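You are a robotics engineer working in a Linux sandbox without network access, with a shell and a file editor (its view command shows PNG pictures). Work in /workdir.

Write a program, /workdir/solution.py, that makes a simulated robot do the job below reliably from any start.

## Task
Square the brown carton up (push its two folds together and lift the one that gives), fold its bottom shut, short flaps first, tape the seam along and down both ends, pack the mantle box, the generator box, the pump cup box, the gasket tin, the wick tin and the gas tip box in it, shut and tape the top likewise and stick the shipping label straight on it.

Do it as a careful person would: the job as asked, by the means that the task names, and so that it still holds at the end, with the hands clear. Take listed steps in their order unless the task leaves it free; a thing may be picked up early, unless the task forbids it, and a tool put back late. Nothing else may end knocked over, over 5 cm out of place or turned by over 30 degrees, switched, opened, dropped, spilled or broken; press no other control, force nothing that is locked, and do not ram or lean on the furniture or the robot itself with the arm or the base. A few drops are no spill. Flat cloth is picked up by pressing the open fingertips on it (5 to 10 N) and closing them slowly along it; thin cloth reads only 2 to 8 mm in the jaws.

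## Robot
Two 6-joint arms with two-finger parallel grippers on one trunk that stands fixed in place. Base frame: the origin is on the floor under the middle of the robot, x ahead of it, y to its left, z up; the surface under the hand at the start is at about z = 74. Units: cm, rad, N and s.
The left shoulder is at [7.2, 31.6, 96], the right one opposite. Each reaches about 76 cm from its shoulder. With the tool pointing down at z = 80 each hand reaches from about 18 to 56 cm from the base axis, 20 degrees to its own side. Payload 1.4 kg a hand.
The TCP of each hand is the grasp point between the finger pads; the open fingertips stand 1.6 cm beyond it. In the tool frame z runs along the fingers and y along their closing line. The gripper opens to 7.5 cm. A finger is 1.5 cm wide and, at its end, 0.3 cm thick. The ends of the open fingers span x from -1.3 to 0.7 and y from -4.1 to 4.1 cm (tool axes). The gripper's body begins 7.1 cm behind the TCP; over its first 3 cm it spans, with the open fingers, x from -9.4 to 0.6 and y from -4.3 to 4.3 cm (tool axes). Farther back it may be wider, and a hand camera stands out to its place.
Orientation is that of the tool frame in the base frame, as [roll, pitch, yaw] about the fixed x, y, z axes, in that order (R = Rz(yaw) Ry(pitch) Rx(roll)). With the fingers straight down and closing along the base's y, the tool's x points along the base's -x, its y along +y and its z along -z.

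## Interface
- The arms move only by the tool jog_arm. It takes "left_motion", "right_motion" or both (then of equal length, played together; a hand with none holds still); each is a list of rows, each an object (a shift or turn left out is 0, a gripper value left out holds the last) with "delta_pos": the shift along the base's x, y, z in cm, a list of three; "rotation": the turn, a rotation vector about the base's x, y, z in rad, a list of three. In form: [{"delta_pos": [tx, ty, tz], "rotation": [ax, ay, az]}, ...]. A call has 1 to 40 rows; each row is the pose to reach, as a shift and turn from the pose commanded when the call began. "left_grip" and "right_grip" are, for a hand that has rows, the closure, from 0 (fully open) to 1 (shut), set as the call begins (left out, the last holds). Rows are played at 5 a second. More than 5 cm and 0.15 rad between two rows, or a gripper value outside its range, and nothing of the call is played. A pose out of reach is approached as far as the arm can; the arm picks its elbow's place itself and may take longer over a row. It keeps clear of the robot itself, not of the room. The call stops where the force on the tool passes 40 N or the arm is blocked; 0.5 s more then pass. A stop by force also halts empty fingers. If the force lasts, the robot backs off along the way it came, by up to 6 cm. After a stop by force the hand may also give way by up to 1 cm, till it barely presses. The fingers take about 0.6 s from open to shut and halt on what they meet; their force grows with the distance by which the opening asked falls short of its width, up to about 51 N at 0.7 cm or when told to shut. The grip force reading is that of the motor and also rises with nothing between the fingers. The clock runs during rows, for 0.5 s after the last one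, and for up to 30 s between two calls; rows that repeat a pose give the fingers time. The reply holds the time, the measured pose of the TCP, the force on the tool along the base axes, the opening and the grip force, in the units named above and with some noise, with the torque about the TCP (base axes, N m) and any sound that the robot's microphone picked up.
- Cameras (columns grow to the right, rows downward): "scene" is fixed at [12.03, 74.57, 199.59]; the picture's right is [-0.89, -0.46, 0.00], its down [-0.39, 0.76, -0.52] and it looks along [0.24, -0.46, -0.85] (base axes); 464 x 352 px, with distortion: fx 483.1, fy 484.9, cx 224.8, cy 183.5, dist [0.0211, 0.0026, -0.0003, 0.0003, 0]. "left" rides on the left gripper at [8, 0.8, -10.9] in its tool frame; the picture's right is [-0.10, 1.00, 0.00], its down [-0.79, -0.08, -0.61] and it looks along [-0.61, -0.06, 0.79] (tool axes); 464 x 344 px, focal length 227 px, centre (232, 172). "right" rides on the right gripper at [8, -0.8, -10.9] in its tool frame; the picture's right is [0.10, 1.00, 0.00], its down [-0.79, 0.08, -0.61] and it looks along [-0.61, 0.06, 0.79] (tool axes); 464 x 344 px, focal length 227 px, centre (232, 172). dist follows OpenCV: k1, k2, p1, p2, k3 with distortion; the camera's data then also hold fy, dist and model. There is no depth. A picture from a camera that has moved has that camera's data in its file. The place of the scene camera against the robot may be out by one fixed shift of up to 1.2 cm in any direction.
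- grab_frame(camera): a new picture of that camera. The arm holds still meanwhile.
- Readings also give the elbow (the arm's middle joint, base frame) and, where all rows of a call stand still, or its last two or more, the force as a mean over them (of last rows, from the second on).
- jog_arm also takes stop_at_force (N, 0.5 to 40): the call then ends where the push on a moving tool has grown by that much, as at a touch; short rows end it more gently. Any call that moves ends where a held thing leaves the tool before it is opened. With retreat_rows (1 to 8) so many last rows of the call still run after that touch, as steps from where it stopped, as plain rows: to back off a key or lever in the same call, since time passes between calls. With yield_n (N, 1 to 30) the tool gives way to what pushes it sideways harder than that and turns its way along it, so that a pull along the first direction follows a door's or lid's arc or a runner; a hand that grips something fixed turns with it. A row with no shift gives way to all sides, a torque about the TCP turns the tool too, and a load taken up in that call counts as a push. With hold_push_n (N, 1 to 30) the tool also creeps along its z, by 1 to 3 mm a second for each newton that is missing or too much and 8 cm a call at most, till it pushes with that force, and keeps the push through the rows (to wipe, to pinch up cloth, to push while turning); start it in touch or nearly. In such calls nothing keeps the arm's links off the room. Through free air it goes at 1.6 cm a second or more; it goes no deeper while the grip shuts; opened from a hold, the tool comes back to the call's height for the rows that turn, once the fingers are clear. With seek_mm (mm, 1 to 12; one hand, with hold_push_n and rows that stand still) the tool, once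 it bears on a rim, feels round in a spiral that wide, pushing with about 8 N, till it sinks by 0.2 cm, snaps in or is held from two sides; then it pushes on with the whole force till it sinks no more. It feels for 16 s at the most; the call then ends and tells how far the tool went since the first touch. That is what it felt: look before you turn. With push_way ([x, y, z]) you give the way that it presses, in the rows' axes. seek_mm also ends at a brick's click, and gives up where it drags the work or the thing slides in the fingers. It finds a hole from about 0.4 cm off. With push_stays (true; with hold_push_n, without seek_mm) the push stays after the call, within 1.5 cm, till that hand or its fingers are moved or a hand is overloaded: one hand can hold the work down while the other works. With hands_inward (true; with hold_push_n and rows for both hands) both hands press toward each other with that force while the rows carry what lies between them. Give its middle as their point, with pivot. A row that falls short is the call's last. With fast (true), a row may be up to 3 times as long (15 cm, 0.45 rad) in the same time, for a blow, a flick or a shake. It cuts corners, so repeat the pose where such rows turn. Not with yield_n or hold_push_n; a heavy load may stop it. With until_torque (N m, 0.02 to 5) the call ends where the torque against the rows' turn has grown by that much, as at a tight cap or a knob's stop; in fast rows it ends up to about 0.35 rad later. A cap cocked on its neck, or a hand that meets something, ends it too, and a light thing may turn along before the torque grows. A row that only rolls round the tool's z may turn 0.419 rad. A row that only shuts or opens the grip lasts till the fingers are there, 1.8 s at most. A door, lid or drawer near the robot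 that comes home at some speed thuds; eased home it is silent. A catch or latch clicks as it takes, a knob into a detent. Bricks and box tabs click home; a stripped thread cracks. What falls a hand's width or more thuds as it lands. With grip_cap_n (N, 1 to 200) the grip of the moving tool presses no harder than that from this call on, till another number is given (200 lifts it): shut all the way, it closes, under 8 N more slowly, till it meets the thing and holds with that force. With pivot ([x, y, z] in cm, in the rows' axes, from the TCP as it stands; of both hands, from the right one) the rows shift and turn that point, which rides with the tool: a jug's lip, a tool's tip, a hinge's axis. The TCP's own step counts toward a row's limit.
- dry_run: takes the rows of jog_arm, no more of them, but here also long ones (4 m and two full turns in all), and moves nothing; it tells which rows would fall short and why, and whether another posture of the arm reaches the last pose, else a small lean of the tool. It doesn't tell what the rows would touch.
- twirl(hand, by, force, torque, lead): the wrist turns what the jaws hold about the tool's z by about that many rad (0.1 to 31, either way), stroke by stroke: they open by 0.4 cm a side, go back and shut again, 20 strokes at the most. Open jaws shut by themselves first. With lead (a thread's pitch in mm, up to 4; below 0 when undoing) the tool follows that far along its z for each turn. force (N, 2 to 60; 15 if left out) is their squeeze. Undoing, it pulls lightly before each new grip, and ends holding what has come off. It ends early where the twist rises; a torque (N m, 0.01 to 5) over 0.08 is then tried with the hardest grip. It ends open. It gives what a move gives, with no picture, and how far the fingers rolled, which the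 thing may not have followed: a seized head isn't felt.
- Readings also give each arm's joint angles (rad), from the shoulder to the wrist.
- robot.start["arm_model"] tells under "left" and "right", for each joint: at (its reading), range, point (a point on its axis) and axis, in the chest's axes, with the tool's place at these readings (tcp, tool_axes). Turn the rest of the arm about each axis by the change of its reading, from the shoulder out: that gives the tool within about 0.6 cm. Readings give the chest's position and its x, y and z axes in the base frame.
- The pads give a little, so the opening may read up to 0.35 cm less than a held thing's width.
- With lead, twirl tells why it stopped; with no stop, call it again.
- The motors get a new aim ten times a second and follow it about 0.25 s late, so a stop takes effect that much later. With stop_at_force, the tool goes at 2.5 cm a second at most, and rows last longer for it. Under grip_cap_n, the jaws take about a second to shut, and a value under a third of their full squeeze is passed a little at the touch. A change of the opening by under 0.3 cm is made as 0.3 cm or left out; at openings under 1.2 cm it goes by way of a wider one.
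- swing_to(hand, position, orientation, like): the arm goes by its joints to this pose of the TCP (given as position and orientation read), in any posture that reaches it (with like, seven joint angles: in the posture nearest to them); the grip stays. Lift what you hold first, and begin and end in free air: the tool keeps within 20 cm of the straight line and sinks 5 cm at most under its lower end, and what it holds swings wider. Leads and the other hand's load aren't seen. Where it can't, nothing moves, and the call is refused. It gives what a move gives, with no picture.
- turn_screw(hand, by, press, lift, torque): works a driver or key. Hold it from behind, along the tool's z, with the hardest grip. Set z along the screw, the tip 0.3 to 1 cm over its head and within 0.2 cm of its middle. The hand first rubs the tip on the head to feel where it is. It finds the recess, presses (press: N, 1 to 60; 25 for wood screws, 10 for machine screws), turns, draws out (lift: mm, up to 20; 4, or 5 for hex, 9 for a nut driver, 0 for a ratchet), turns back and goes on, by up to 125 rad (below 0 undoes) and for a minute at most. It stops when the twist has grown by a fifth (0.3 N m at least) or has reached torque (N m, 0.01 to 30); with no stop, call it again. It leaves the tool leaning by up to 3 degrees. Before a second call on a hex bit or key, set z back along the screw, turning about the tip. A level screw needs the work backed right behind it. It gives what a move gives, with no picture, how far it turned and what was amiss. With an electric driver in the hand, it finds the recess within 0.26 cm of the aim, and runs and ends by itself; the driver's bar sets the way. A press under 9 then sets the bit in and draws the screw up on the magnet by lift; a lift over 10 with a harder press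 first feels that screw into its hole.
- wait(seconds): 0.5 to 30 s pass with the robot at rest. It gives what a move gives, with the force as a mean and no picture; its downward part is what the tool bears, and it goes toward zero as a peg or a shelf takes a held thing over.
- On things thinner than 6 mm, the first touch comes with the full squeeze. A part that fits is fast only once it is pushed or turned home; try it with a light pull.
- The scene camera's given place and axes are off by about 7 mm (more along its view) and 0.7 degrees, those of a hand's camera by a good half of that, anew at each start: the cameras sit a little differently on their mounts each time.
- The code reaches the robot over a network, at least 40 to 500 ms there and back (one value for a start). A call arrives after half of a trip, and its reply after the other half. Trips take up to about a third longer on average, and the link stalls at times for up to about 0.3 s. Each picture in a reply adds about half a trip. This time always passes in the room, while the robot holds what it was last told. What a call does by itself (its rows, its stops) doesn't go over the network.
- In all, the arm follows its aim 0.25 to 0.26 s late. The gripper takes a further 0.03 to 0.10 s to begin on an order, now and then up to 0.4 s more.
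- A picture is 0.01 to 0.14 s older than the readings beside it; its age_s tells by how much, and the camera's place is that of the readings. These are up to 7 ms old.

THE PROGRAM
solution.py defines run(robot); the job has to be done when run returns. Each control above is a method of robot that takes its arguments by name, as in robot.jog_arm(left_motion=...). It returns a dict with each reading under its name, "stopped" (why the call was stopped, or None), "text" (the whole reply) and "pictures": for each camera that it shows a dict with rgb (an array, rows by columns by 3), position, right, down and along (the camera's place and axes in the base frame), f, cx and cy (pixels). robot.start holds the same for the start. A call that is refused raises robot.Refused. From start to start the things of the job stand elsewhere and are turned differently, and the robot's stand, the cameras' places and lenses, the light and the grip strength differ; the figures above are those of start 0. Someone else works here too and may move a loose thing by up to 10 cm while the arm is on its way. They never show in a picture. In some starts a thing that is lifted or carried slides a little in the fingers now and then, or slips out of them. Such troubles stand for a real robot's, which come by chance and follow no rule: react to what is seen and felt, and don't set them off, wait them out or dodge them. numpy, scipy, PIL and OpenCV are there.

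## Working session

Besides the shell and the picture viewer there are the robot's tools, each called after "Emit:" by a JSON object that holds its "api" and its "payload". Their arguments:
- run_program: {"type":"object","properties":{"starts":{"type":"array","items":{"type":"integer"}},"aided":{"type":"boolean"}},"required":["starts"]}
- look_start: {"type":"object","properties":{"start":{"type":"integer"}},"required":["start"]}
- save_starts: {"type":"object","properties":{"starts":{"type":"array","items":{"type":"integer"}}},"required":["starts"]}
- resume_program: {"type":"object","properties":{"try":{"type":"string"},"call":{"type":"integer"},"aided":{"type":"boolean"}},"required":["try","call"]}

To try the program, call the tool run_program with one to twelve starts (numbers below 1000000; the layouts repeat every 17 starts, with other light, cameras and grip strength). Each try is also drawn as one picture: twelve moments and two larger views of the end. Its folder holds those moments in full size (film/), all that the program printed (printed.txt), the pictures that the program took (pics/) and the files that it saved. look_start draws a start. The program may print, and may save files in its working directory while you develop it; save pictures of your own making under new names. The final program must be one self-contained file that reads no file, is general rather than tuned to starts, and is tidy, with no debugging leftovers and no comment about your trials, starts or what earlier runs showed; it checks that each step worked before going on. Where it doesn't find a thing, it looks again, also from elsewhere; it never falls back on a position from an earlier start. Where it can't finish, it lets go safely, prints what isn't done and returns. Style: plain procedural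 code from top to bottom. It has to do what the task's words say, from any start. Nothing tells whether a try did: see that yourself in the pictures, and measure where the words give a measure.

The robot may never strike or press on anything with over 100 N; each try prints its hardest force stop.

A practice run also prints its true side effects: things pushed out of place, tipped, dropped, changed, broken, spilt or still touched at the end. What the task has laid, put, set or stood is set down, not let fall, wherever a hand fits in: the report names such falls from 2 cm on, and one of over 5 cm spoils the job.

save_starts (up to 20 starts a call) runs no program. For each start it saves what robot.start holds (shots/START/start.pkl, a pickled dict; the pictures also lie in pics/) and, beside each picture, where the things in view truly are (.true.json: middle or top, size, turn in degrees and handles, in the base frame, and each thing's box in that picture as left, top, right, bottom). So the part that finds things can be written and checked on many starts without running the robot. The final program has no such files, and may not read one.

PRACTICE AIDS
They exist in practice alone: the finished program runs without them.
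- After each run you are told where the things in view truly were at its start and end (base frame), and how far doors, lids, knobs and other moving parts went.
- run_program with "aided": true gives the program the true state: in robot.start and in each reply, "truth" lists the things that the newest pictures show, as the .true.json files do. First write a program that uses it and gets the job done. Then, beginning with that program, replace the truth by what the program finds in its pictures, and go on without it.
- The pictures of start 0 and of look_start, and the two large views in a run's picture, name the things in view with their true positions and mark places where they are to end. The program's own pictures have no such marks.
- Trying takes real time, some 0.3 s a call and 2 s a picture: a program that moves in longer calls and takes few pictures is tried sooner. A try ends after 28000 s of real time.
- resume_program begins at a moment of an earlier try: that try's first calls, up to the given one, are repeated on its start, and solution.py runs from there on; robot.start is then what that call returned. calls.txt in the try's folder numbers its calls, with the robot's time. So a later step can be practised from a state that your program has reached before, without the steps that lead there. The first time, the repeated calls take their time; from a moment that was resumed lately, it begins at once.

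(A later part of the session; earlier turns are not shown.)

```bash
cd /workdir; cat p/p1_geometry.py p/p2_motion.py
```

```text
"""Set up a flat carton, tape its bottom, pack the order, tape its top and label it.

Lengths are in cm, forces in N, angles in degrees (joint angles in rad). A pose is a point and a matrix whose
columns are the tool's axes; a waypoint is a pose, optionally with the force that the hand is to exert there.
"""
import math
import re

import cv2
import numpy as np

X, Y, Z = np.eye(3)
ZERO = np.zeros(3)
SIDE = {'left': 1.0, 'right': -1.0}
TABLE = 74.0
BOARD = 75.2                      # top of the two boards
HALF_LENGTH, HALF_WIDTH, HEIGHT = 11.0, 7.5, 10.1      # inside of the carton
FLAP, CARD = 7.5, 0.35


class Trouble(Exception):
    """A step did not work."""


# ---------------------------------------------------------------- geometry

def vec(*values):
    return np.array(values, float)


def unit(v):
    return v / np.linalg.norm(v)


def level(v):
    return v * (1, 1, 0)


def sin(degrees):
    return math.sin(math.radians(degrees))


def cos(degrees):
    return math.cos(math.radians(degrees))


def cross(a, b):
    return vec(a[1] * b[2] - a[2] * b[1], a[2] * b[0] - a[0] * b[2], a[0] * b[1] - a[1] * b[0])


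def rotation(vector):
    return cv2.Rodrigues(np.asarray(vector, float))[0]


def turn(axis, degrees):
    return rotation(unit(axis) * math.radians(degrees))


def between(A, B):
    """Rotation vector that takes the axes A to the axes B."""
    return cv2.Rodrigues(B @ A.T)[0].ravel()


def tool(z, x):
    """Axes with the given z, and with x as near to the given one as can be."""
    z = unit(z)
    x = unit(x - z * (x @ z))
    return np.array([x, cross(z, x), z]).T


def tilted(toward, degrees):
    """Straight down, leant toward a level direction."""
    return toward * sin(degrees) - Z * cos(degrees)


def direction(degrees):
    return vec(cos(degrees), sin(degrees), 0)


def heading(v):
    return math.degrees(math.atan2(v[1], v[0]))


def wrapped(angle, period=360):
    return (angle + period / 2) % period - period / 2


# ---------------------------------------------------------------- the arms

LOW = vec(-2.58, -1.536, 0.27, -1.536, 0.035, -2.06)
HIGH = vec(3.02, 2.06, 3.054, 1.536, 3.107, 2.06)
UPPER_ARM, FOREARM, FOREARM_ANGLE = 26.4, math.hypot(24.5, 6), math.atan2(6, 24.5)
FLANGE = np.array([-Z, Y, X]).T
STIFFNESS = vec(80, 80, 80, 10, 10, 10)                      # of the motors, N m / rad
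FRICTION = vec(4.5, 13, 9, 5, 5, 7) / 1000                   # lag that it causes, rad
FLEX = np.radians([0.06, 0.06, 0.05, 0.25, 0.75, 0.65])      # give behind the encoders, rad / N m
PLAY = np.radians([0, 0.06, 0.02, 0.16, 0.15, 0.06])
LINK_WEIGHTS = vec(14.4, 9.6, 4.6, 3.9, 7.4)
HAND_CAPSULES = np.array([[4.01, -6.49, -3.39, -8.55, 5.74, -0.46, 0.21], [-4.43, 0.57, -7.07, -2.34, 0.46, -16.74, 0.73],
                          [3.52, 1.25, -8.02, 11.33, 0.02, -11.65, 0.6], [-6, -10.24, -11.95, -0.4, 7.65, -9.77, 0.85],
                          [1.47, -1.59, 7.25, -6.7, -4.31, -4.29, 0.54], [-10.36, -5.82, -10.33, -13.29, 4.26, -13.87, 0.59]])

joint_error = {hand: np.zeros(6) for hand in SIDE}           # true angle less its reading, found by calibrate()
base_error = {hand: ZERO for hand in SIDE}                   # shift of the whole arm, likewise
mount_error = {hand: np.zeros(6) for hand in SIDE}           # shift and turn of the hand's camera, likewise


def shoulder(hand):
    return vec(6, 30 * SIDE[hand], 96) + base_error[hand]


def outward(hand, p):
    return unit(level(p - shoulder(hand)))


def forward(hand, q):
    """TCP, tool axes, and a point on and the axis of each joint."""
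    s = SIDE[hand]
    chain = [(shoulder(hand), -s * Z, q[0]), (2 * X, Y, q[1]), (UPPER_ARM * Z, Y, q[2] - math.pi / 2),
             (vec(24.5, 0, 6), Y, q[3]), (7.4 * X, s * Z, q[4] - math.pi / 2), (ZERO, -s * X, q[5])]
    p, R, points, axes = ZERO, np.eye(3), [], []
    for offset, axis, angle in chain:
        p = p + R @ offset
        points.append(p)
        axes.append(R @ axis)
        R = R @ rotation(axis * angle)
    return p + R @ vec(16.63, 0, -4.4), R @ FLANGE, np.array(points), np.array(axes)


def inverse(hand, p, R):
    """Joint angles for a pose; the elbow's goes on below its limit where the pose is too far."""
    s = SIDE[hand]
    d = p - 16.63 * R[:, 2] - 4.4 * R[:, 0] - shoulder(hand)
    swing = math.atan2(d[1], d[0])
    M = rotation(-swing * Z) @ R @ FLANGE.T
    pitch = math.atan2(-M[2, 0], M[0, 0])
    r, z = math.hypot(d[0], d[1]) - 2 - 7.4 * math.cos(pitch), d[2] + 7.4 * math.sin(pitch)
    c = (r * r + z * z - UPPER_ARM ** 2 - FOREARM ** 2) / (2 * UPPER_ARM * FOREARM)
    bend = math.acos(max(c, -1)) if c < 1 else 3 * (1 - c)
    lift = math.atan2(r, z) - math.atan2(FOREARM * math.sin(bend), UPPER_ARM + FOREARM * math.cos(bend))
    elbow = bend + FOREARM_ANGLE
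    return vec(-s * swing, lift, elbow, wrapped(pitch - lift - elbow + math.pi / 2, 2 * math.pi),
               math.pi / 2 + s * math.asin(min(1, max(-1, M[1, 0]))), -s * math.atan2(-M[1, 2], M[1, 1]))


def jacobian(hand, q):
    """Joint torques per unit of force (N) and torque (N m) at the TCP."""
    p, _, points, axes = forward(hand, q)
    return np.hstack([np.cross(axes, p - points) / 100, axes])


def own_weight(hand, q):
    """Joint torques from the arm's weight."""
    p, R, points, axes = forward(hand, q)
    centres = np.vstack([(points[1:4] + points[2:5]) / 2, points[4], p + R @ vec(-3.5, 0, -10)])
    moments = (centres - points[:, None]) * (np.triu(np.ones((6, 5)), -1) * LINK_WEIGHTS)[..., None]
    return (axes * np.cross(moments.sum(1), -Z)).sum(1) / 100


def give(torques):
    return FLEX * torques + PLAY * np.tanh(torques / 0.05)


def stand_room(hand, q):
    """How far the camera and the wrist stay off the robot's stand and the upper arm, beyond what the controller insists on."""
    p, R, points, _ = forward(hand, q)
    camera, upper_arm = p + R @ vec(8, 0, -10.9), unit(points[2] - points[1])
    along = np.clip((camera - points[1]) @ upper_arm, 0, UPPER_ARM)
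    parts = np.vstack([camera, points[3:5]]) - base_error[hand]
    return min(np.linalg.norm(camera - points[1] - along * upper_arm) - np.interp(along, (5, 8), (7.6, 6.7)),
               *(np.hypot(np.maximum(parts[:, 0] - 14.7, 0), np.maximum(parts[:, 2] - 85, 0)) - (4.3, 6.3, 5.4)))


def margin(hand, p, R, *_):
    """How far a pose stays inside the joints' ranges and off the robot's stand, in rad or tens of cm."""
    q = inverse(hand, p, R)
    read = q - joint_error[hand]
    joints = np.minimum(np.minimum(q, read) - LOW, HIGH - np.maximum(q, read))
    joints[2] *= 0.25 if joints[2] > 0 else 1
    return min(joints.min(), stand_room(hand, read) / 10)


def lean(hand, p, R, wanted=0.09):
    """The axes R, leant away from the shoulder by as little as it takes to reach p."""
    axis, options = cross(outward(hand, p), Z), []
    for angle in range(0, 62, 2):
        room = margin(hand, p, turn(axis, angle) @ R)
        options.append((min(room, wanted) - 0.0015 * angle, angle))
        if room > wanted:
            break
    return turn(axis, max(options)[1]) @ R


def clearance(poses):
    """Room between the two arms, at commanded poses, beyond what the controller insists on."""
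    parts = []
    for hand, (p, R, *_) in poses.items():
        p, joints = p - base_error[hand], forward(hand, inverse(hand, p, R))[2] - base_error[hand]
        mirror = vec(1, SIDE[hand], 1)
        parts.append((np.vstack([p + HAND_CAPSULES[:, :3] * mirror @ R.T, joints[1:4]]),
                      np.vstack([p + HAND_CAPSULES[:, 3:6] * mirror @ R.T, joints[2:5]]),
                      np.r_[HAND_CAPSULES[:, 6], 5.72, 4.06, 2.71]))
    (a, b, r1), (c, d, r2) = parts
    u, v, w = (b - a)[:, None], d - c, a[:, None] - c
    uu, uv, vv, uw, vw = ((m * n).sum(-1) for m, n in ((u, u), (u, v), (v, v), (u, w), (v, w)))
    s = np.clip((uv * vw - vv * uw) / (uu * vv - uv * uv + 1e-9), 0, 1)
    t = np.clip((uv * s + vw) / vv, 0, 1)
    s = np.clip((uv * t - uw) / uu, 0, 1)
    return (np.linalg.norm(w + s[..., None] * u - t[..., None] * v, axis=-1) - r1[:, None] - r2).min()


# ---------------------------------------------------------------- moving

OPEN = 7.5
MOST_LAG = 7.0                    # farther behind its command than this, an arm soon counts as blocked
TIP = vec(-0.3, 0, 1.55)          # end of the shut fingers, in the tool's axes
link = {}                         # the robot and its newest reply
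heard = []                        # sounds that the robot has reported
command, aim = {}, {}             # per hand: the pose last commanded, and the true waypoint that it was to bring about
lag, bias = {}, {}                # per hand: joint angles added to commands against friction and what else is missed
load = {hand: (0, ZERO, ZERO) for hand in SIDE}              # weight held, its centre, and the point that does the pushing
borne = {hand: 0.0 for hand in SIDE}                         # as much of that weight as the hand has taken up


def readings(hand):
    return np.delete(link['reply'][hand + '_joint angles'], 2)


def width(hand):
    return link['reply'][hand + '_gripper_width']


def torques(hand, q, R, force):
    """What the joints give to exert a force and bear the load."""
    _, centre, tip = load[hand]
    weight = borne[hand] * Z
    return jacobian(hand, q) @ np.r_[force + weight, (cross(R @ centre, weight) + cross(R @ tip, force)) / 100]


def strain(hand):
    """Joint torques as the motors' lag behind their command shows them."""
    behind = inverse(hand, *command[hand]) - readings(hand)
    return STIFFNESS * (behind - np.clip(behind, -0.7 * FRICTION, 0.7 * FRICTION))


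def pose(hand):
    """Where the hand truly is."""
    q = readings(hand)
    return forward(hand, q + joint_error[hand] + give(own_weight(hand, q) - strain(hand)))[:2]


def effort(hand):
    """The force that the hand exerts."""
    q = readings(hand)
    R = forward(hand, q)[1]
    idle = torques(hand, q, R, ZERO)
    J = np.array([torques(hand, q, R, axis) - idle for axis in np.eye(3)]).T
    doubt = STIFFNESS * FRICTION
    return np.linalg.lstsq(J / doubt[:, None], (strain(hand) - idle) / doubt, rcond=None)[0]


def restart(hand):
    """Take the hand's present pose as its command, as the robot does after a stop."""
    command[hand] = forward(hand, readings(hand))[:2]
    aim[hand] = pose(hand) + (ZERO,)
    lag[hand], bias[hand], borne[hand] = np.zeros(6), np.zeros(6), 0.0


def blend(a, b, part):
    """The pose or waypoint that lies a part of the way from a to b."""
    return (a[0] + part * (b[0] - a[0]), rotation(part * between(a[1], b[1])) @ a[1],
            *[f + part * (g - f) for f, g in zip(a[2:], b[2:])])


def divide(start, goals, shift, angle):
    """Steps from start through the goals (each a pose or waypoint per hand), none longer than given."""
    steps = []
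    for goal in goals:
        count = math.ceil(max(1e-6, *[max(np.linalg.norm(b[0] - a[0]) / shift, np.linalg.norm(between(a[1], b[1])) / angle,
                                          *[np.linalg.norm(g - f) / 1.8 for f, g in zip(a[2:], b[2:])])
                                      for a, b in ((start[hand], goal[hand]) for hand in goal)]))
        steps += [{hand: blend(start[hand], goal[hand], k / count) for hand in goal} for k in range(1, count + 1)]
        start = goal
    return steps


def command_for(hand, waypoint):
    """The pose to command next so that the soft arm truly comes to the waypoint."""
    p, R, force = waypoint
    q = inverse(hand, p, R)
    lag[hand] = np.clip(lag[hand] + 4 * (q - inverse(hand, *aim[hand][:2])), -FRICTION, FRICTION)
    borne[hand] += np.clip(load[hand][0] - borne[hand], -0.7, 0.7)
    aim[hand] = waypoint
    given = torques(hand, q, R, force)
    given *= MOST_LAG / max(MOST_LAG, 100 * np.linalg.norm(jacobian(hand, q)[:, :3].T @ (given / STIFFNESS)))
    q = q - joint_error[hand] - give(own_weight(hand, q) - given) + given / STIFFNESS + lag[hand] + bias[hand]
    return forward(hand, np.clip(q, LOW + 0.005, HIGH - 0.005))[:2]


def realign(hand):
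    """After rows that fell short, make the robot's command the one on record again."""
    p, R = command[hand]
    angles = [math.atan2(R[2, 1], R[2, 2]), -math.asin(R[2, 0]), math.atan2(R[1, 0], R[0, 0])]
    try:
        link['reply'] = link['robot'].swing_to(hand=hand, position=(p - base_error[hand]).tolist(), orientation=angles,
                                               like=list(link['reply'][hand + '_joint angles']))
    except link['robot'].Refused:
        restart(hand)


def play(poses, jaws, options):
    """Have the robot go through the poses. Tells whether it got to their end, or nearly."""
    hands, missed = list(poses[0]), 0
    while poses and missed < 2.5:
        call = dict(options, **{hand + '_grip': float(1 - opening / OPEN) for hand, opening in jaws.items()})
        for hand in hands:
            p, R = command[hand]
            call[hand + '_motion'] = [{'delta_pos': (one[hand][0] - p).tolist(), 'rotation': between(R, one[hand][1]).tolist()}
                                      for one in poses[:40]]
        reply = link['reply'] = link['robot'].jog_arm(**call)
        heard.extend(re.findall(r'\w+', reply['text'].partition('heard:')[2].partition('\n')[0]))
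        if reply['stopped']:
            for hand in SIDE:
                restart(hand)
            return False
        short = re.search(r'row (\d+): .*short by ([\d.]+) cm', reply['text'])
        played = int(short[1]) if short else min(len(poses), 40)
        missed += 0.2 + float(short[2]) if short else 0
        command.update(poses[played - 1])
        poses = poses[played:]
    for hand in hands if missed else ():
        if missed >= 2.5:
            restart(hand)
        realign(hand)
    return missed < 2.5


def move(paths, step=2.6, angle=0.08, jaws=None, hold=0, **options):
    """Take one hand or both through as many waypoints each. Tells whether they got through without a stop."""
    goals = [{hand: (*w, ZERO)[:3] for hand, w in zip(paths, ways)} for ways in zip(*paths.values())]
    steps = divide(aim, goals, step, angle)
    if min(margin(hand, *w) for one in steps for hand, w in one.items()) < -0.15:
        raise Trouble('a pose is out of reach')
    poses = [{hand: command_for(hand, w) for hand, w in one.items()} for one in steps + steps[-1:] * hold]
    return play(divide(command, poses, 4.8, 0.145), jaws or {}, options)


def go(hand, *waypoints, jaws=None, **options):
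    return move({hand: waypoints}, jaws=None if jaws is None else {hand: jaws}, **options)


def grip(hand, opening, hold=3, **options):
    return go(hand, aim[hand], jaws=opening, hold=hold, **options)


def settle(hand, tolerance=0.12):
    """In free air, correct what the hand has fallen short of its aim."""
    for _ in range(2):
        p, R = pose(hand)
        if np.linalg.norm(p - aim[hand][0]) < tolerance:
            return
        miss = inverse(hand, *aim[hand][:2]) - inverse(hand, p, R)
        push = np.where(np.abs(miss) > 0.002, np.sign(miss) * FRICTION, lag[hand])
        bias[hand] = bias[hand] + np.where(push * lag[hand] > 0, miss, 0)
        lag[hand] = push
        go(hand, aim[hand], hold=1)


def tipped(p, R, force=ZERO):
    """The waypoint that puts the fingertips, or the middle between them, at p."""
    return p - R @ TIP, R, force


def leaning(hand, p, R, force=ZERO):
    """The same, with the axes leant as far as reaching there takes."""
    return tipped(p, lean(hand, p - R @ TIP, R), force)


def both(*stages, **options):
    """Move both hands; each stage is a function that gives a hand's waypoint."""
    return move({hand: [stage(hand) for stage in stages] for hand in SIDE}, **options)


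def by_joints(hand, *poses, count=6):
    """Waypoints from the first of the poses through the others, evenly spaced in the joints."""
    angles = [inverse(hand, *one[:2]) for one in poses]
    return [forward(hand, a + (b - a) * k / count)[:2] for a, b in zip(angles, angles[1:]) for k in range(1, count + 1)]


def parked(hand):
    return vec(32, 28 * SIDE[hand], 103), tool(vec(0.35, -0.2 * SIDE[hand], -1), -X)


def swing(goals, **options):
    """Move hands quickly by their joints; goals holds as many poses for each."""
    return move({hand: by_joints(hand, aim[hand], *poses) for hand, poses in goals.items()}, step=3.5, angle=0.12, **options)
```

```bash
cd /workdir; cat p/p3_views.py p/p4_fit.py p/p5_things.py
```

```text
# ---------------------------------------------------------------- pictures

FOCAL, CENTRE = 227.2, vec(231.5, 171.5)
MOUNT = {hand: (vec(8.0, 0.8 * s, -10.93), tool(vec(-0.6093, -0.0598 * s, 0.7907), vec(-0.0977 * s, 0.9952, 0)))
         for hand, s in SIDE.items()}
FINGER_ENDS = np.array([[0.6, -3.9, 1.5], [0.6, 3.86, 1.5]])          # of the open jaws, in the tool's axes
MARK = vec(46.5, 24, 75)
OWN_HAND = np.array([[168, 128], [186, 148], [182, 235], [275, 235], [275, 148], [292, 125], [320, 150], [400, 205],
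                     [435, 260], [464, 344], [0, 344], [20, 265], [60, 210], [140, 152]])

white = {hand: np.zeros(2) for hand in SIDE}                 # each camera's colour cast


def make_view(hand, picture, jaws_open=True):
    """A picture with the joint readings that it was taken at and a mask of what the hand leaves free."""
    place, axes = MOUNT[hand]
    R = np.array([picture[key] for key in ('right', 'down', 'along')]).T @ axes.T
    q = inverse(hand, np.array(picture['position']) - R @ place + base_error[hand], R)
    rgb = np.asarray(picture['rgb'], np.uint8)
    free = np.ones(rgb.shape[:2], np.uint8)
    cv2.fillPoly(free, [OWN_HAND], 0)
    if not jaws_open:
        free[125:, 100:364] = 0
    view = {'hand': hand, 'q': q + give(own_weight(hand, q)), 'rgb': rgb, 'free': free}
    view['camera'] = camera_pose(view)
    return view


def mounted(hand):
    """The camera's place and axes in the tool's."""
    return MOUNT[hand][0] + mount_error[hand][:3], MOUNT[hand][1] @ rotation(mount_error[hand][3:])


def camera_pose(view):
    p, R = forward(view['hand'], view['q'] + joint_error[view['hand']])[:2]
    place, axes = mounted(view['hand'])
    return p + R @ place, R @ axes


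def project(camera, points):
    """Pixels of points; those behind the camera land far outside the picture."""
    local = (points - camera[0]) @ camera[1]
    return np.where(local[..., 2:] > 1, CENTRE + FOCAL * local[..., :2] / np.maximum(local[..., 2:], 1), -9999)


def sample(image, pixels):
    """Values of an image at an array of pixels with two leading axes; 0 outside."""
    return cv2.remap(image, pixels.astype(np.float32), None, cv2.INTER_LINEAR)


def features(view):
    """Rays to and descriptors of the distinct points of a picture."""
    points, codes = cv2.SIFT_create(0, 3, 0.015).detectAndCompute(cv2.cvtColor(view['rgb'], cv2.COLOR_RGB2GRAY), view['free'])
    if len(points) < 2:
        return np.zeros((2, 3)) + Z, np.zeros((2, 128))
    rays = np.c_[(np.array([point.pt for point in points]) - 0.25 - CENTRE) / FOCAL, np.ones(len(points))]
    return rays / np.linalg.norm(rays, axis=1, keepdims=True), np.sqrt(codes / codes.sum(1, keepdims=True))


def epipolar(cameras, pairs):
    """By how many pixels each pair of rays misses meeting."""
    i, j, a, b = pairs
    places, axes = (np.array(part) for part in zip(*cameras))
    a, b, base = np.einsum('nij,nj->ni', axes[i], a), np.einsum('nij,nj->ni', axes[j], b), places[j] - places[i]
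    return FOCAL * (np.cross(a, b) * base).sum(1) / np.sqrt((np.cross(base, a) ** 2 + np.cross(base, b) ** 2).sum(1))


def match(views):
    """Pairs of rays from two views that seem to show the same point."""
    found = [features(view) for view in views]
    parts = []
    for i, (rays, codes) in enumerate(found):
        for j, (other_rays, other_codes) in enumerate(found[:i]):
            unlike = 1 - codes @ other_codes.T
            best, two = unlike.argmin(1), np.partition(unlike, 1, axis=1)
            sure = (two[:, 0] < 0.6 * two[:, 1]) & (unlike.argmin(0)[best] == np.arange(len(best)))
            parts.append((np.full(sure.sum(), i), np.full(sure.sum(), j), rays[sure], other_rays[best[sure]]))
    pairs = [np.concatenate(part) for part in zip(*parts)]
    near = np.abs(epipolar([view['camera'] for view in views], pairs)) < 28
    return [part[near] for part in pairs]


def finger_ends(views):
    """Pixels of the two fingertips, which stay dark while the background changes."""
    bright = np.percentile([view['rgb'].max(2) for view in views], 85, axis=0).astype(np.float32)
    ends = []
    for column, row in project(MOUNT[views[0]['hand']], FINGER_ENDS).round().astype(int):
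        patch = cv2.resize(bright[row - 16:row + 24, column - 20:column + 20], None, fx=4, fy=4)
        dark = patch < (np.percentile(patch, 3) + np.median(patch[:60])) / 2
        _, parts, sizes, _ = cv2.connectedComponentsWithStats(dark.astype(np.uint8))
        rows, columns = np.nonzero(parts == 1 + sizes[1:, cv2.CC_STAT_AREA].argmax())
        ends.append((column - 20.375 + columns[rows < rows.min() + 12].mean() / 4, row - 16.375 + rows.min() / 4))
    return np.array(ends)


def improve(misses, x, prior, spread, scale, trust):
    """One robust Gauss-Newton step. misses(x) are in pixels; those far beyond the scale count little."""
    r = misses(x)
    J = np.array([(misses(x + 1e-4 * spread * e) - r) / 1e-4 for e in np.eye(len(x))]).T
    weights = trust / scale ** 2 / (1 + (r / scale) ** 2) ** 2
    return x - spread * np.linalg.solve(J.T @ (J * weights[:, None]) + np.eye(len(x)), J.T @ (weights * r) + (x - prior) / spread)


def look(hand):
    picture = link['robot'].grab_frame(camera=hand)['pictures'][hand]
    return make_view(hand, picture, width(hand) > OPEN - 0.5)


def viewpoint(hand, target, offset):
    """A pose that puts the camera at an offset from the target and shows that clear of the fingers."""
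    for nearer in (0, 3, 6, 9, 12):
        place = target + offset - nearer * outward(hand, target + offset)
        sight = tool(target - place, -outward(hand, target) - Z)
        R = turn(sight[:, 1], 17) @ sight
        if margin(hand, place - R @ MOUNT[hand][0], R) > 0.06:
            break
    return place - R @ MOUNT[hand][0], R


def watch(target, hands=SIDE, offset=vec(-16, 19, 26)):
    """Views of a place, each hand's from its own side. A hand that does not look makes way, unless it bears a load."""
    goals = {hand: [parked(hand)] for hand in SIDE if not load[hand][0]}
    goals.update({hand: [viewpoint(hand, target, offset * (1, SIDE[hand], 1))] for hand in hands})
    swing(goals, jaws=dict.fromkeys(hands, OPEN), hold=3)
    return [look(hand) for hand in hands]


def adopt(errors):
    """Set the errors of both arms. The readings are true, or nearly so, at one mark on the table."""
    for hand, values in zip(SIDE, errors.reshape(2, -1)):
        joint_error[hand], mount_error[hand], base_error[hand] = values[:6], values[6:12], ZERO
        mark = MARK * (1, SIDE[hand], 1)
        q = inverse(hand, mark, tool(-Z, -X))
        base_error[hand] = mark + values[12:] - forward(hand, q + values[:6] + give(own_weight(hand, q)))[0]


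def calibrate(views):
    """Find the errors of the joints' readings and of the cameras' mounts from how the views agree."""
    pairs = match(views)
    if len(pairs[0]) < 200:
        raise Trouble('the pictures show too little to calibrate the arms')
    ends = {hand: finger_ends([view for view in views if view['hand'] == hand]) for hand in SIDE}

    def misses(errors):
        adopt(errors)
        tips = [project(mounted(hand), FINGER_ENDS) - ends[hand] for hand in SIDE]
        return np.r_[epipolar([camera_pose(view) for view in views], pairs), np.tile(np.ravel(tips), 40) / 2]

    spread = np.tile(np.r_[np.radians([0.3, 0.3, 0.3, 2, 1.7, 2]), [0.25] * 3, [0.004] * 3, [0.2] * 3], 2)
    errors, before = np.zeros(len(spread)), dict(base_error)
    for scale in (20, 14, 10, 6, 4, 3, 2, 1.5, 1, 1):
        errors = improve(misses, errors, 0, spread, scale, 0.08)
    agreed = np.median(np.abs(misses(errors))) < 1.5
    for hand in SIDE:
        command[hand] = (command[hand][0] + base_error[hand] - before[hand], command[hand][1])
        aim[hand] = pose(hand) + (ZERO,)
    for view in views:
        view['camera'] = camera_pose(view)
    if not agreed:
        raise Trouble('the views do not agree')


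# ---------------------------------------------------------------- finding things

HUES = {'tan': (57, 24, 0.16), 'red': (5, 24, 0.25), 'blue': (-125, 45, 0.13), 'green': (135, 35, 0.14),
        'yellow': (81, 11, 0.55), 'orange': (58, 18, 0.75)}          # hue, its tolerance, least saturation


def ramp(values, middle, span):
    return np.clip((values - middle) / span + 0.5, 0, 1)


def tones(view):
    return np.log(cv2.GaussianBlur(view['rgb'].astype(np.float32), (0, 0), 0.7) + 8)


def balance(views):
    """Take each camera's colour cast from the greys that fill most of its pictures."""
    for hand in SIDE:
        chroma = -np.diff(np.vstack([tones(view)[view['free'] > 0][::11] for view in views if view['hand'] == hand]))
        for radius in (0.25, 0.15, 0.1, 0.08, 0.08):
            white[hand] = np.median(chroma[np.linalg.norm(chroma - white[hand], axis=1) < radius], axis=0)


def colour_map(view, colour):
    """How well each pixel has the colour, from 0 to 1."""
    if view.get('map for') != colour:
        tone = tones(view)
        a, b = np.moveaxis(-np.diff(tone) - white[view['hand']].astype(np.float32), 2, 0)
        saturation = np.hypot(a, b)
        if colour in HUES:
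            hue, tolerance, least = HUES[colour]
            off = np.abs(wrapped(np.degrees(np.arctan2(b, a)) - hue))
            likeness = ramp(saturation, least, 0.6 * least) * ramp(-off, -tolerance, 0.6 * tolerance)
        else:
            wood = tone[..., 1][colour_map(view, 'tan') * view['free'] > 0.5]
            light = tone[..., 1] - (np.percentile(wood, 65) if len(wood) > 500 else np.median(tone[..., 1]))
            shade = {'white': ramp(light, 0.22, 0.15), 'black': ramp(-light, 0.4, 0.3), 'plain': 1}[colour]
            likeness = ramp(-saturation, -0.16, 0.1) * shade
        view['map'], view['map for'] = likeness, colour
    return view['map']


def edge_maps(view, colour, blur):
    """The slope of the colour's map, and the strength of any edges by twice their direction."""
    if 'edges' not in view:
        tone = tones(view)
        planes = np.dstack([tone.mean(2), -1.5 * np.diff(tone)])
        dx, dy = (cv2.Sobel(planes, -1, i, 1 - i, scale=1 / 8) for i in (1, 0))
        doubled = np.dstack([(dx * dx - dy * dy).sum(2), 2 * (dx * dy).sum(2)])
        size = np.linalg.norm(doubled, axis=2, keepdims=True) ** 0.5
        view['edges'] = doubled / (size + 0.01) / (size + 0.07)
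    if view.get('maps for') != (colour, blur):
        slopes = [cv2.Sobel(colour_map(view, colour), -1, i, 1 - i, scale=1 / 8) for i in (1, 0)]
        maps = np.dstack(slopes + [0.35 * view['edges']]) * view['free'][..., None]
        view['maps'], view['maps for'] = cv2.GaussianBlur(maps, (0, 0), blur) * np.float32(2.5 * math.hypot(blur, 1)), (colour, blur)
    return view['maps']


def covered(rays, corners, faces, before=np.inf):
    """Which rays meet one of the faces before so many of their lengths; all as seen from the camera."""
    hidden = np.zeros(len(rays), bool)
    for face in faces:
        v = corners[face]
        sides = np.cross(v, np.roll(v, -1, 0))
        normal = sides.sum(0)
        depth = normal @ v[0]
        hidden |= (rays @ sides.T * depth > 0).all(1) & (abs(depth) < before * np.abs(rays @ normal) + 1e-9)
    return hidden


def spots_along(corners, edges, count):
    """About so many points on the edges: for each its two corners, and how far it lies from the first to the second."""
    lengths = [np.linalg.norm(corners[i] - corners[j]) for i, j in edges]
    spots = [(i, j, (k + 0.5) / n) for (i, j), length in zip(edges, lengths)
             for n in [math.ceil(count * length / sum(lengths))] for k in range(n)]
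    return [np.array(column) for column in zip(*spots)]


def support(shapes, faces, spots, views, colour, blur):
    """How well the views bear out the edges of each of some like shapes, which is about 1 at best."""
    first, second, part = spots
    along = shapes[:, second] - shapes[:, first]
    points = shapes[:, first] + along * part[:, None]
    scores, count = np.zeros(len(shapes)), len(part) / 8
    for view in views:
        place = view['camera'][0]
        rays, corners = points[0] - place, shapes[0] - place
        seen = (sample(view['free'], project(view['camera'], points[:1]))[0] > 0) & ~covered(rays, corners, faces, 0.985)
        if seen.sum() < 5:
            continue
        across = np.cross(along[0, seen], rays[seen])
        across *= 0.008 * np.linalg.norm(rays[seen], axis=1, keepdims=True) / np.linalg.norm(across, axis=1, keepdims=True)
        inward = 1.0 * covered(rays[seen] + across, corners, faces) - covered(rays[seen] - across, corners, faces)
        pixels = project(view['camera'], points[:, seen])
        tangent = project(view['camera'], points[:, seen] + 0.01 * along[:, seen]) - pixels
        dx, dy = np.moveaxis(tangent / (np.linalg.norm(tangent, axis=2, keepdims=True) + 1e-9), 2, 0)
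        maps = np.moveaxis(sample(edge_maps(view, colour, blur), pixels), 2, 0)
        scores += (inward * (maps[0] * dy - maps[1] * dx) + maps[2] * (dy * dy - dx * dx) - 2 * maps[3] * dx * dy).sum(1) / 2
        count += seen.sum()
    return scores / count


def fit(model, x, spread, views, colour, rounds=16):
    """Fit a model, which maps parameters to corners and faces, to the views. Gives the parameters and their support."""
    x, scatter, random = np.array(x, float), np.diag(np.square(spread)), np.random.default_rng(0)
    prior = x.copy()
    corners, faces = model(x)
    spots = spots_along(corners, sorted({tuple(sorted(pair)) for face in faces for pair in zip(face, face[1:] + face[:1])}), 220)
    for blur in np.repeat([5, 3, 1.7, 0.8], rounds // 4):
        tries = np.vstack([x, random.multivariate_normal(x, scatter, 50 + 25 * len(x))])
        scores = support(np.array([model(one)[0] for one in tries]), faces, spots, views, colour, blur)
        scores -= 0.004 * (((tries - prior) / spread) ** 2).sum(1)
        best = tries[np.argsort(-scores)[:len(tries) // 10]]
        scatter = 0.3 * scatter + 0.7 * (best - x).T @ (best - x) / len(best)
        x = best.mean(0)
    return x, scores.max()


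def best_fit(model, starts, spread, views, colour, rounds=16):
    return max((fit(model, x, spread, views, colour, rounds) for x in starts), key=lambda found: found[1])


def prism(outline, low, high):
    """Corners and faces of an upright solid."""
    n = len(outline)
    sides = [[k, (k + 1) % n, n + (k + 1) % n, n + k] for k in range(n)]
    return np.vstack([outline + high * Z, outline + low * Z]), [list(range(n))] + (sides if low < high else [])


def rectangle(length, breadth):
    return np.array([[1, 1, 0], [-1, 1, 0], [-1, -1, 0], [1, -1, 0]]) * vec(length, breadth, 0) / 2


def circle(diameter):
    return np.array([[cos(angle), sin(angle), 0] for angle in range(0, 360, 24)]) * diameter / 2


def joined(*solids):
    starts = np.cumsum([0] + [len(corners) for corners, _ in solids])
    return (np.vstack([corners for corners, _ in solids]),
            [[start + k for k in face] for start, (_, faces) in zip(starts, solids) for face in faces])


def placed(solid):
    """The model of a rigid thing, whose parameters are its x, y, heading and, if given, a change of height."""
    return lambda x: (solid[0] @ turn(Z, x[2]).T + vec(x[0], x[1], sum(x[3:])), solid[1])


CELL = 0.4
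GRID = np.dstack(np.meshgrid(np.arange(14, 90, CELL), np.arange(-76, 76, CELL), [0], indexing='ij'))


def overhead(views, colour, height):
    """How well each cell of the grid has the colour, supposing that it lies at the height."""
    total, weight = 0, 0.05
    points = GRID + height * Z
    for view in views:
        pixels, sight = project(view['camera'], points), view['camera'][0] - points
        steep = sample(view['free'], pixels) * (sight[..., 2] / np.linalg.norm(sight, axis=2)) ** 4
        total, weight = total + steep * sample(colour_map(view, colour), pixels), weight + steep
    return (total / weight).astype(np.float32)


def likeliest(plan, outline, headings, allowed=1, rim=1.6):
    """Where and how turned an outline or a solid covers most of a plan, and least around it: x, y and heading."""
    corners, faces = outline if isinstance(outline, tuple) else prism(outline, 0, 0)
    reach = math.ceil((np.linalg.norm(level(corners), axis=1).max() + rim) / CELL) + 2
    best = []
    for angle in headings:
        inner = np.zeros((2 * reach + 1,) * 2, np.uint8)
        cells = (corners @ turn(Z, angle).T)[:, 1::-1] / CELL + reach
        for face in faces:
            cv2.fillPoly(inner, [cells[face].round().astype(np.int32)], 1)
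        around = (cv2.distanceTransform(1 - inner, cv2.DIST_L2, 3) < rim / CELL) & (inner == 0)
        response = cv2.filter2D(plan, -1, inner / inner.sum() - around / around.sum(), borderType=cv2.BORDER_CONSTANT) * allowed
        best.append((*GRID.reshape(-1, 3)[response.argmax(), :2], angle, response.max()))
    return np.array(max(best, key=lambda one: one[3]))


# ---------------------------------------------------------------- the things of the job

ORDER = {'mantle box': ('red', 7, 5, 3), 'generator box': ('blue', 9, 2.6, 2.4), 'pump cup box': ('green', 5, 4, 2.8),
         'gasket tin': ('yellow', 5, 5, 2.4), 'wick tin': ('black', 4.2, 4.2, 3.2), 'gas tip box': ('white', 4.2, 3.6, 2.6)}
ORDER_BOARD, TOOL_BOARD, FLAT, LABEL = rectangle(21, 32), rectangle(35, 30), rectangle(25.1, 37), rectangle(11.4, 7.6)
FEEDER_TOP, GUN_MIDDLE = 82.7, 78.1

# The gun's red handle and hub as it lies, from its roller. The flat carton's short panel lies along its +y.
GUN = joined(prism(rectangle(12.6, 2.15) + vec(-22.85, 3.08, 0), 76.7, 79.5), prism(circle(7.3) + vec(-10.5, 5.86, 0), 80.45, 80.45))
FLAT_CARTON = joined(prism(rectangle(25.1, 21.75) - 7.625 * Y, 75.2, 75.2), prism(rectangle(24.8, 14.7) + 11.15 * Y, 74.9, 74.9))


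def within(centre, radius):
    return np.linalg.norm(GRID[..., :2] - centre[:2], axis=2) < radius


def inside(outline, place, margin=0):
    """The cells of the grid that a rectangle covers, with a margin."""
    return (np.abs((GRID - vec(place[0], place[1], 0)) @ turn(Z, place[2])) <= outline.max(0) + margin).all(2)


def least_score(name):
    return 0.13 if ORDER[name][0] == 'black' else 0.2


def fit_item(name, views, guess):
    colour, length, breadth, height = ORDER[name]
    solid = prism(circle(length) if 'tin' in name else rectangle(length, breadth), BOARD + height * (colour == 'white'), BOARD + height)
    starts = [np.r_[guess[:2], guess[2] + quarter, 0] for quarter in (0, 90)[:1 + (0 < length - breadth < 1.5)]]
    return best_fit(placed(solid), starts, [0.6, 0.6, 8, 0.15], views, colour)


def find_item(name, views, allowed):
    colour, length, breadth, height = ORDER[name]
    outline, headings = (circle(length), [0]) if 'tin' in name else (rectangle(length, breadth), range(0, 180, 15))
    return fit_item(name, views, likeliest(overhead(views, colour, BOARD + height - 0.5), outline, headings, allowed))


def find_gun(views, allowed):
    guess = likeliest(overhead(views, 'red', 80), GUN, range(-60, 61, 6), allowed)
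    return fit(placed(GUN), guess[:3], [0.8, 0.8, 3], views, 'red')


def find_label(views, allowed):
    guess = likeliest(overhead(views, 'white', FEEDER_TOP), LABEL, range(-45, 46, 9), allowed)
    return fit(placed(prism(LABEL, FEEDER_TOP, FEEDER_TOP)), np.r_[guess[:3], 0], [0.7, 0.7, 5, 0.2], views, 'white')


def find_board(outline, views, allowed, headings):
    guess = likeliest(overhead(views, 'tan', BOARD), outline, headings, allowed, rim=2.5)
    return fit(placed(prism(outline, TABLE, BOARD)), guess[:3], [1, 1, 3], views, 'tan')


def find_flat(views, allowed):
    guess = likeliest(overhead(views, 'tan', 75) * allowed, FLAT, range(-90, 90, 4), rim=2.5)
    return best_fit(placed(FLAT_CARTON), [guess[:3], guess[:3] + (0, 0, 180)], [0.8, 0.8, 2.5], views, 'tan')


def sheet_foot(views):
    """How near the instruction sheet comes."""
    sheet = cv2.erode(overhead(views, 'white', TABLE), np.ones((3, 15))) > 0.5
    return GRID[..., 0][sheet & (np.abs(GRID[..., 1]) < 18) & (GRID[..., 0] > 60)].min(initial=80) - CELL


def open_carton(rim):
    """The model of a standing carton: its x, y, heading and shear, and how far its far, near, left and right flaps are folded."""
    def model(x):
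        ahead, left = direction(x[2]), direction(x[2] + 90 + x[3])
        corners, faces = prism(vec(x[0], x[1], 0) + rectangle(22.6, 15.6)[:, :2] @ (ahead, left), TABLE, rim)
        flaps = []
        for (i, j), angle, drop in zip(((3, 0), (1, 2), (0, 1), (2, 3)), x[4:], (CARD, CARD, 0, 0)):
            along = unit(corners[j] - corners[i])
            inward = cross(Z, along)
            a, b = corners[[i, j]] + 0.15 * inward - drop * Z + np.outer((0.3 + drop, -0.3 - drop), along)
            reach = FLAP * (Z * cos(angle) + inward * sin(angle))
            flaps.append((np.array([a, b, b + reach, a + reach]), [[0, 1, 2, 3]]))
        return joined((corners, faces[1:]), *flaps)
    return model
```

```bash
cd /workdir; cat p/p8_tape.py p/pz_run.py
```

```text
# ---------------------------------------------------------------- taping

GUN_GRIP = vec(-19.3, 3.08, -0.4), tool(tilted(X, 15), -X)           # the hand on the handle, from the roller, in the gun's axes
GUN_SAG = 0.8                     # by so much the upright gun hangs lower than it was gripped
HANDLE_WIDTH = 2.15
DROOP = 16                        # the roller's sideways shift, over the relative growth of the handle in the picture

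# Places of the roller: along the seam, above the top, the handle's tilt, and the force forward and down.
FAR_WALL = [(14, -5.2, 6, 0, 0), (12.7, -5.2, 6, 0, 0), (12.7, -5.2, 5, -6, 0)]
FAR_EDGE = [(12.7, -1.3, 14, -6, 0), (12.7, -0.5, 15, -3, 0), (11.8, 1.2, 15, -1.5, 0), (9, 1.4, 15, 0, 0), (9, 1.1, 15, 0, 9)]
SEAM = [(3, 1.1, 28, -1, 9), (-2.5, 1.1, 44, -1, 9)]
NEAR_EDGE = [(-11, 1.1, 47, -1, 7), (-11.3, 1.1, 49, 0, 0), (-13.3, 0, 50, 0, 0), (-13.9, -2.6, 50, 0, 0), (-12.55, -2.9, 50, 0, 0)]


def last_tab():
    """Down the near wall; raising the handle there brings the blade onto the tape."""
    low = -5.8 if known['rim'] == UPRIGHT else -7
    return [(-12.55, -2.9, 50, 6, 0), (-12.55, low, 50, 6, 0), (-12.55, low, 28, 6, 0), (-12.55, low, 28, 0, 0), (-16.5, low, 22, 0, 0)]


def top_frame(place=None):
    return frame(known['carton'] if place is None else place, known['rim'] + CARD)


def lying(place, up=0):
    """The hand's waypoint on the gun as that lies on its side."""
    axes = turn(Z, place[2])
    return frame(place, GUN_MIDDLE + up)[0] + axes @ (GUN_GRIP[0] + GUN_SAG * X), axes @ GUN_GRIP[1]


def rolling(along, up, tilt, push=0, press=0, aside=0, place=None):
    """The hand's waypoint with the gun's roller over the seam. The gun may turn a little where the arm needs that."""
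    middle, ahead, left = top_frame(known['seam'] if place is None else place)
    roller, nose = middle + along * ahead + aside * left + up * Z, tilted(ahead, tilt)
    options = []
    for angle in sorted(np.linspace(-6.5, np.interp(along, (0, 11), (10, 1)), 16), key=abs):
        axes = turn(Z, angle + 0.6 * aside) @ np.array([nose, cross(nose, left), -left]).T
        waypoint = roller + axes @ GUN_GRIP[0], axes @ GUN_GRIP[1], push * ahead - press * Z
        options.append((margin('right', *waypoint), waypoint))
        if options[-1][0] > 0.06:
            break
    return max(options, key=lambda option: option[0])[1]


def taping_room(place):
    """The right arm's least margin in taping the carton at a place."""
    return min(margin('right', *rolling(*spot, place=place)) for spot in (FAR_WALL[0], NEAR_EDGE[3], *last_tab()[1::3]))


def taping_place():
    """The middle of the few places where the right arm can draw the gun over the whole seam."""
    key = 'taping place', known['rim']
    if key not in known:
        y = free_place(rectangle(25, 17), vec(42, -6, 11), 1)[1]
        places = np.array([[(x, y, angle) for angle in range(2, 21, 2)] for x in max(38, known['table edge'] + 4) + np.arange(9)])
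        rooms = np.minimum(np.apply_along_axis(taping_room, 2, places), 0.06)
        worst = cv2.erode(rooms, np.ones((3, 3))) + cv2.blur(np.maximum(rooms, -0.05), (3, 5))
        known[key] = places[1:-1, 1:-1].reshape(-1, 3)[worst[1:-1, 1:-1].argmax()]
    return known[key]


def straddle(up, force=0, back=0, aside=0):
    """The left hand's fingertips on either side of the seam."""
    middle, ahead, left = top_frame()
    way = unit(ahead - 0.25 * left)
    return tipped(middle - (0.5 + back) * ahead + aside * left + up * Z, tool(tilted(way, 38 + 1.5 * up), -way), -force * Z)


def dab(along, aside, up, force=0):
    """The left hand's fingertips on the shut carton."""
    middle, ahead, left = top_frame()
    return leaning('left', middle + along * ahead + aside * left + up * Z, tool(tilted(direction(-80), 35), -Z), -force * Z)


def see_gun():
    views = []
    for offset in (vec(-16, -6, 26), vec(-22, -14, 32), vec(-8, -14, 30)):
        middle, nose, _ = frame(known['gun'], GUN_MIDDLE)
        views += watch(middle - 16 * nose, ['right'], offset)
        place, score = find_gun(views, within(known['gun'], 14 + 6 * (len(views) - 1)))
        if score > 0.4:
            known['gun'] = place
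            return
    raise Trouble('the tape gun is not to be seen')


def handle_breadth():
    """How broad the held handle looks at its tail, which comes nearer to the camera as the gun droops in the fingers."""
    red = colour_map(look('right'), 'red')[4:40]
    return max(1, np.median(sum((np.cumprod(half > 0.1, axis=1) * half).sum(1) for half in (red[:, 237::-1], red[:, 238:]))))


def holds_gun():
    if abs(width('right') - HANDLE_WIDTH) > 0.4:
        load['right'] = (0, ZERO, ZERO)
    return load['right'][0] > 0


def take_gun():
    for _ in range(5):
        see_gun()
        p, R = lying(known['gun'])
        above = p - 3 * X + 9 * Z, turn(Y, -15) @ R
        swing({'right': [above], 'left': [parked('left')]}, hold=3)
        place, score = fit(placed(GUN), known['gun'], [0.5, 0.5, 1.5], [look('right')], 'red')
        if score < 0.3 or np.abs(place - known['gun']).max() > 2:
            continue
        known.setdefault('gun home', known['gun'])
        go('right', (p - 3 * R[:, 2] + Z, R), jaws=6, step=1.5, grip_cap_n=200)
        go('right', (p, R), step=0.6, hold=2)
        settle('right', 0.25)
        grip('right', 0, hold=5)
        known['handle'] = handle_breadth()
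        offset, axes = GUN_GRIP
        load['right'] = (5, (vec(-14, 4, 0) - offset) @ axes, -offset @ axes)
        if holds_gun() and go('right', (p + 3 * Z, R), (p + 11 * Z, R), step=0.8, hold=2) and holds_gun():
            return
        load['right'] = (0, ZERO, ZERO)
        grip('right', OPEN)
        go('right', above)
    raise Trouble('the tape gun cannot be picked up')


def above_gun(place):
    p, R = lying(place, 19)
    return p - 4 * X, turn(Y, -12) @ R


def put_gun():
    home = known['gun home']
    go('right', *by_joints('right', aim['right'], above_gun(home), lying(home, 8)), step=2.5, hold=2)
    settle('right')
    go('right', lying(home, 0.3), step=0.6)
    load['right'] = (0, ZERO, ZERO)
    go('right', lying(home), hold=8)
    grip('right', 5.3)
    p, R = lying(home)
    go('right', (p - 3 * R[:, 2] + Z, R), (p - 6 * R[:, 2] + 12 * Z, R))
    known['gun'] = home


def release_flaps():
    go('left', straddle(1.3, 3), straddle(5.5), straddle(10), jaws=OPEN, step=0.8)


def hold_flaps():
    """Press both long flaps flat with the left hand, a fingertip on each."""
    for _ in range(4):
        swing({'left': [straddle(10)]}, jaws={'left': OPEN})
        go('left', straddle(5.5))
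        go('left', straddle(3, 1), straddle(1.3, 6), step=0.5)
        go('left', straddle(1.3, 7), jaws=4.5, hold=3)
        if go('left', straddle(0, 13), hold=1) and (pose('left')[0] - aim['left'][0])[2] < 1:
            known['carton'][4:] = 90
            return
        release_flaps()
        see_carton(hands=['left'])
    raise Trouble('the long flaps do not lie flat')


def draw_to(place):
    """Slide the carton along its length by the pressed flaps, pulling harder till it follows."""
    shift = place[0] - known['carton'][0]
    if abs(shift) < 1.3:
        return
    swing({'right': [parked('right')]})
    hold_flaps()
    (p, R, force), start, way = aim['left'], pose('left')[0], np.sign(shift) * top_frame()[1]
    for pull in (3, 5, 7, 9):
        go('left', (p + abs(shift) * way, R, force + pull * way), step=0.4, hold=2)
        moved = (pose('left')[0] - start) @ way
        if moved > abs(shift) - 0.5:
            break
    known['carton'][:2] += moved * way[:2]
    go('left', (p + moved * way, R, force))
    release_flaps()
    see_shut()


def see_shut():
    """Look at the carton when its long flaps may be taped down or may have sprung back."""
    known['carton'][4 + LEFT:] = 65
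    see_carton((1, 1, 3, 1, 1, 1, 18, 18))


def roll(places):
    """Lead the roller through the places; gives what was heard on the way."""
    heard.clear()
    if not go('right', *[rolling(*place) for place in places], step=0.5, angle=0.05, hold=2) and not holds_gun():
        raise Trouble('the tape gun slipped from the fingers')
    return set(heard)


def start_tape():
    """Roll up the far wall. Tells whether the tape was heard to run, which it does only close to the seam's line."""
    sounds = roll(FAR_WALL)
    (p, R), (middle, ahead, _) = pose('right'), top_frame(known['seam'])
    known['seam'][:2] += np.clip((p + R @ load['right'][2] - middle) @ ahead - 13, -1.2, 1.2) * ahead[:2]
    return 'rip' in sounds | roll([(12.7, -3.3, 7.5, -6, 0)])


def lay_tape(aside):
    """Tells whether the tape took hold and was heard to be cut at its end, and only there."""
    hold_flaps()
    left = top_frame()[2]
    known['carton'][:2] -= (0.5 if known['rim'] == BOTTOM_UP else 0.1) * left[:2]          # pressing the flaps shoves the empty carton
    known['seam'] = known['carton'][:3] + aside * left
    route = [rolling(16, 6.5, 55, aside=-19), rolling(15, 2.5, 28, aside=-10), rolling(15, -1.5, 16)]
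    go('right', *by_joints('right', aim['right'], above_gun(known['gun']), *route), step=2, hold=2)
    known['seam'] -= np.clip(DROOP * math.log(handle_breadth() / known['handle']), -1, 4) * left
    if taping_room(known['seam']) < -0.14 or not start_tape():
        roll([(13.7, -3.3, 7.5)])
        go('right', *by_joints('right', aim['right'], *route[::-1]), step=2)
        release_flaps()
        swing({'left': [parked('left')]})
        return False
    sounds = roll(FAR_EDGE)
    go('left', straddle(0), straddle(2.4, 0, 2, 1), straddle(3.4, 0, 2, 12), dab(3, 17, 6), step=1.5)
    sounds |= roll(SEAM)
    go('left', dab(7.5, 2, 3), dab(7.5, 0.5, 1.5), jaws=0, step=2)
    go('left', dab(7.5, 0.5, 0), dab(7.5, 0.5, 0, 11), step=0.5)
    sounds |= roll(NEAR_EDGE)
    cut = any('snap' in roll(last_tab()[first:]) for first in (0, 1))
    go('left', dab(7.5, 0.5, 0), dab(7.5, 4, 4), dab(3, 22, 8), step=2)
    go('right', *by_joints('right', aim['right'], rolling(-15, 2.5, 30), rolling(-8, 5.5, 40), rolling(10, 7.5, 60, aside=-8)), step=2.5)
    return cut and 'snap' not in sounds


def tape_contrasts():
    """By how much the seam's line is redder than the card beside it, at spots on the top and down the near wall."""
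    views = see_carton((1.5, 1, 4, 0.5, 0.1, 0.1, 2, 2))
    middle, ahead, left = top_frame()
    spots = [(middle + along * ahead, Z) for along in (9, 4.5, 0, -4.5, -9)]
    spots += [(middle - (HALF_LENGTH + CARD) * ahead - depth * Z, -ahead) for depth in (1.5, 3)]
    points, normals = (np.array(part) for part in zip(*spots))
    contrasts = []
    for view in views + watch(points[-1], ['left'], 12 * left - 14 * ahead + 14 * Z):
        sights = view['camera'][0] - points
        facing = (sights * normals).sum(1) > 0.22 * np.linalg.norm(sights, axis=1)
        pixels = project(view['camera'], points[:, None] + np.outer((-1, 0, 1, -6, -5, -4.2, 4.2, 5, 6), left))
        excess = view['rgb'] @ np.float32([math.exp(-white[view['hand']][0]), -1, 0])
        redness = np.log(sample(cv2.GaussianBlur(excess, (0, 0), 1.2), pixels).clip(0) + 6)
        contrasts.append((redness[:, :3].mean(1) - np.median(redness[:, 3:], axis=1)) * facing * sample(view['free'], pixels).min(1))
    return np.max(contrasts, axis=0)


def tape_seam():
    """Each new try begins with a new grip on the gun."""
    for aside in (0, 0, -1, 1, 0):
        for shift in (draw_to, slide_to) * 2:
            place = known['carton'][:3]
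            if taping_room(place) < 0.01 or taping_room(place + (0.5, -1, 1)) < -0.12:
                shift(taping_place())
        take_gun()
        whole = lay_tape(aside)
        put_gun()
        if whole and tape_contrasts().min() > 0.25:
            return
        see_shut()
    raise Trouble('the tape does not hold')




# ---------------------------------------------------------------- the job

JOB = [('finding the things', [survey]),
       ('squaring the carton', [lay_out, hook_flap, square_up, stand_up, true_up]),
       ('folding the bottom shut', [fold_flaps]),
       ('taping the bottom', [tape_seam]),
       ('turning the carton over', [turn_over]),
       ('packing', [pack]),
       ('folding the top shut', [fold_flaps]),
       ('taping the top', [tape_seam]),
       ('sticking the label on', [take_label, stick_label, check_label])]


def let_go(hand):
    """Set down what the hand still holds, and take it clear."""
    p, R, _ = aim[hand]
    if hand == 'right' and holds_gun():
        go(hand, (p + 6 * Z, lean(hand, p + 6 * Z, R)))
        put_gun()
    elif width(hand) > 0.12 and link['reply'][hand + '_gripper_force'] > 5:
        low = level(p) + min(p[2], BOARD + 2.5) * Z
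        go(hand, (low, lean(hand, low, R)), step=0.5, stop_at_force=6)
    p, R, _ = aim[hand]
    high = level(p) + max(p[2], 102) * Z
    grip(hand, min(OPEN, width(hand) + 2))
    go(hand, (high, lean(hand, high, R)))
    swing({hand: [parked(hand)]}, jaws={hand: OPEN})


def run(robot):
    link.update(robot=robot, reply=robot.start)
    for hand in SIDE:
        restart(hand)
    for done, (_, steps) in enumerate(JOB):
        try:
            for step in steps:
                step()
        except (Trouble, robot.Refused) as trouble:
            print('Stopped: %s. Not done: %s.' % (trouble, ', '.join(name for name, _ in JOB[done:])))
            break
    else:
        print('The carton is packed, taped and labelled.')
    for hand in SIDE:
        try:
            let_go(hand)
        except (Trouble, robot.Refused) as trouble:
            print('The %s hand could not be taken clear: %s.' % (hand, trouble))
```

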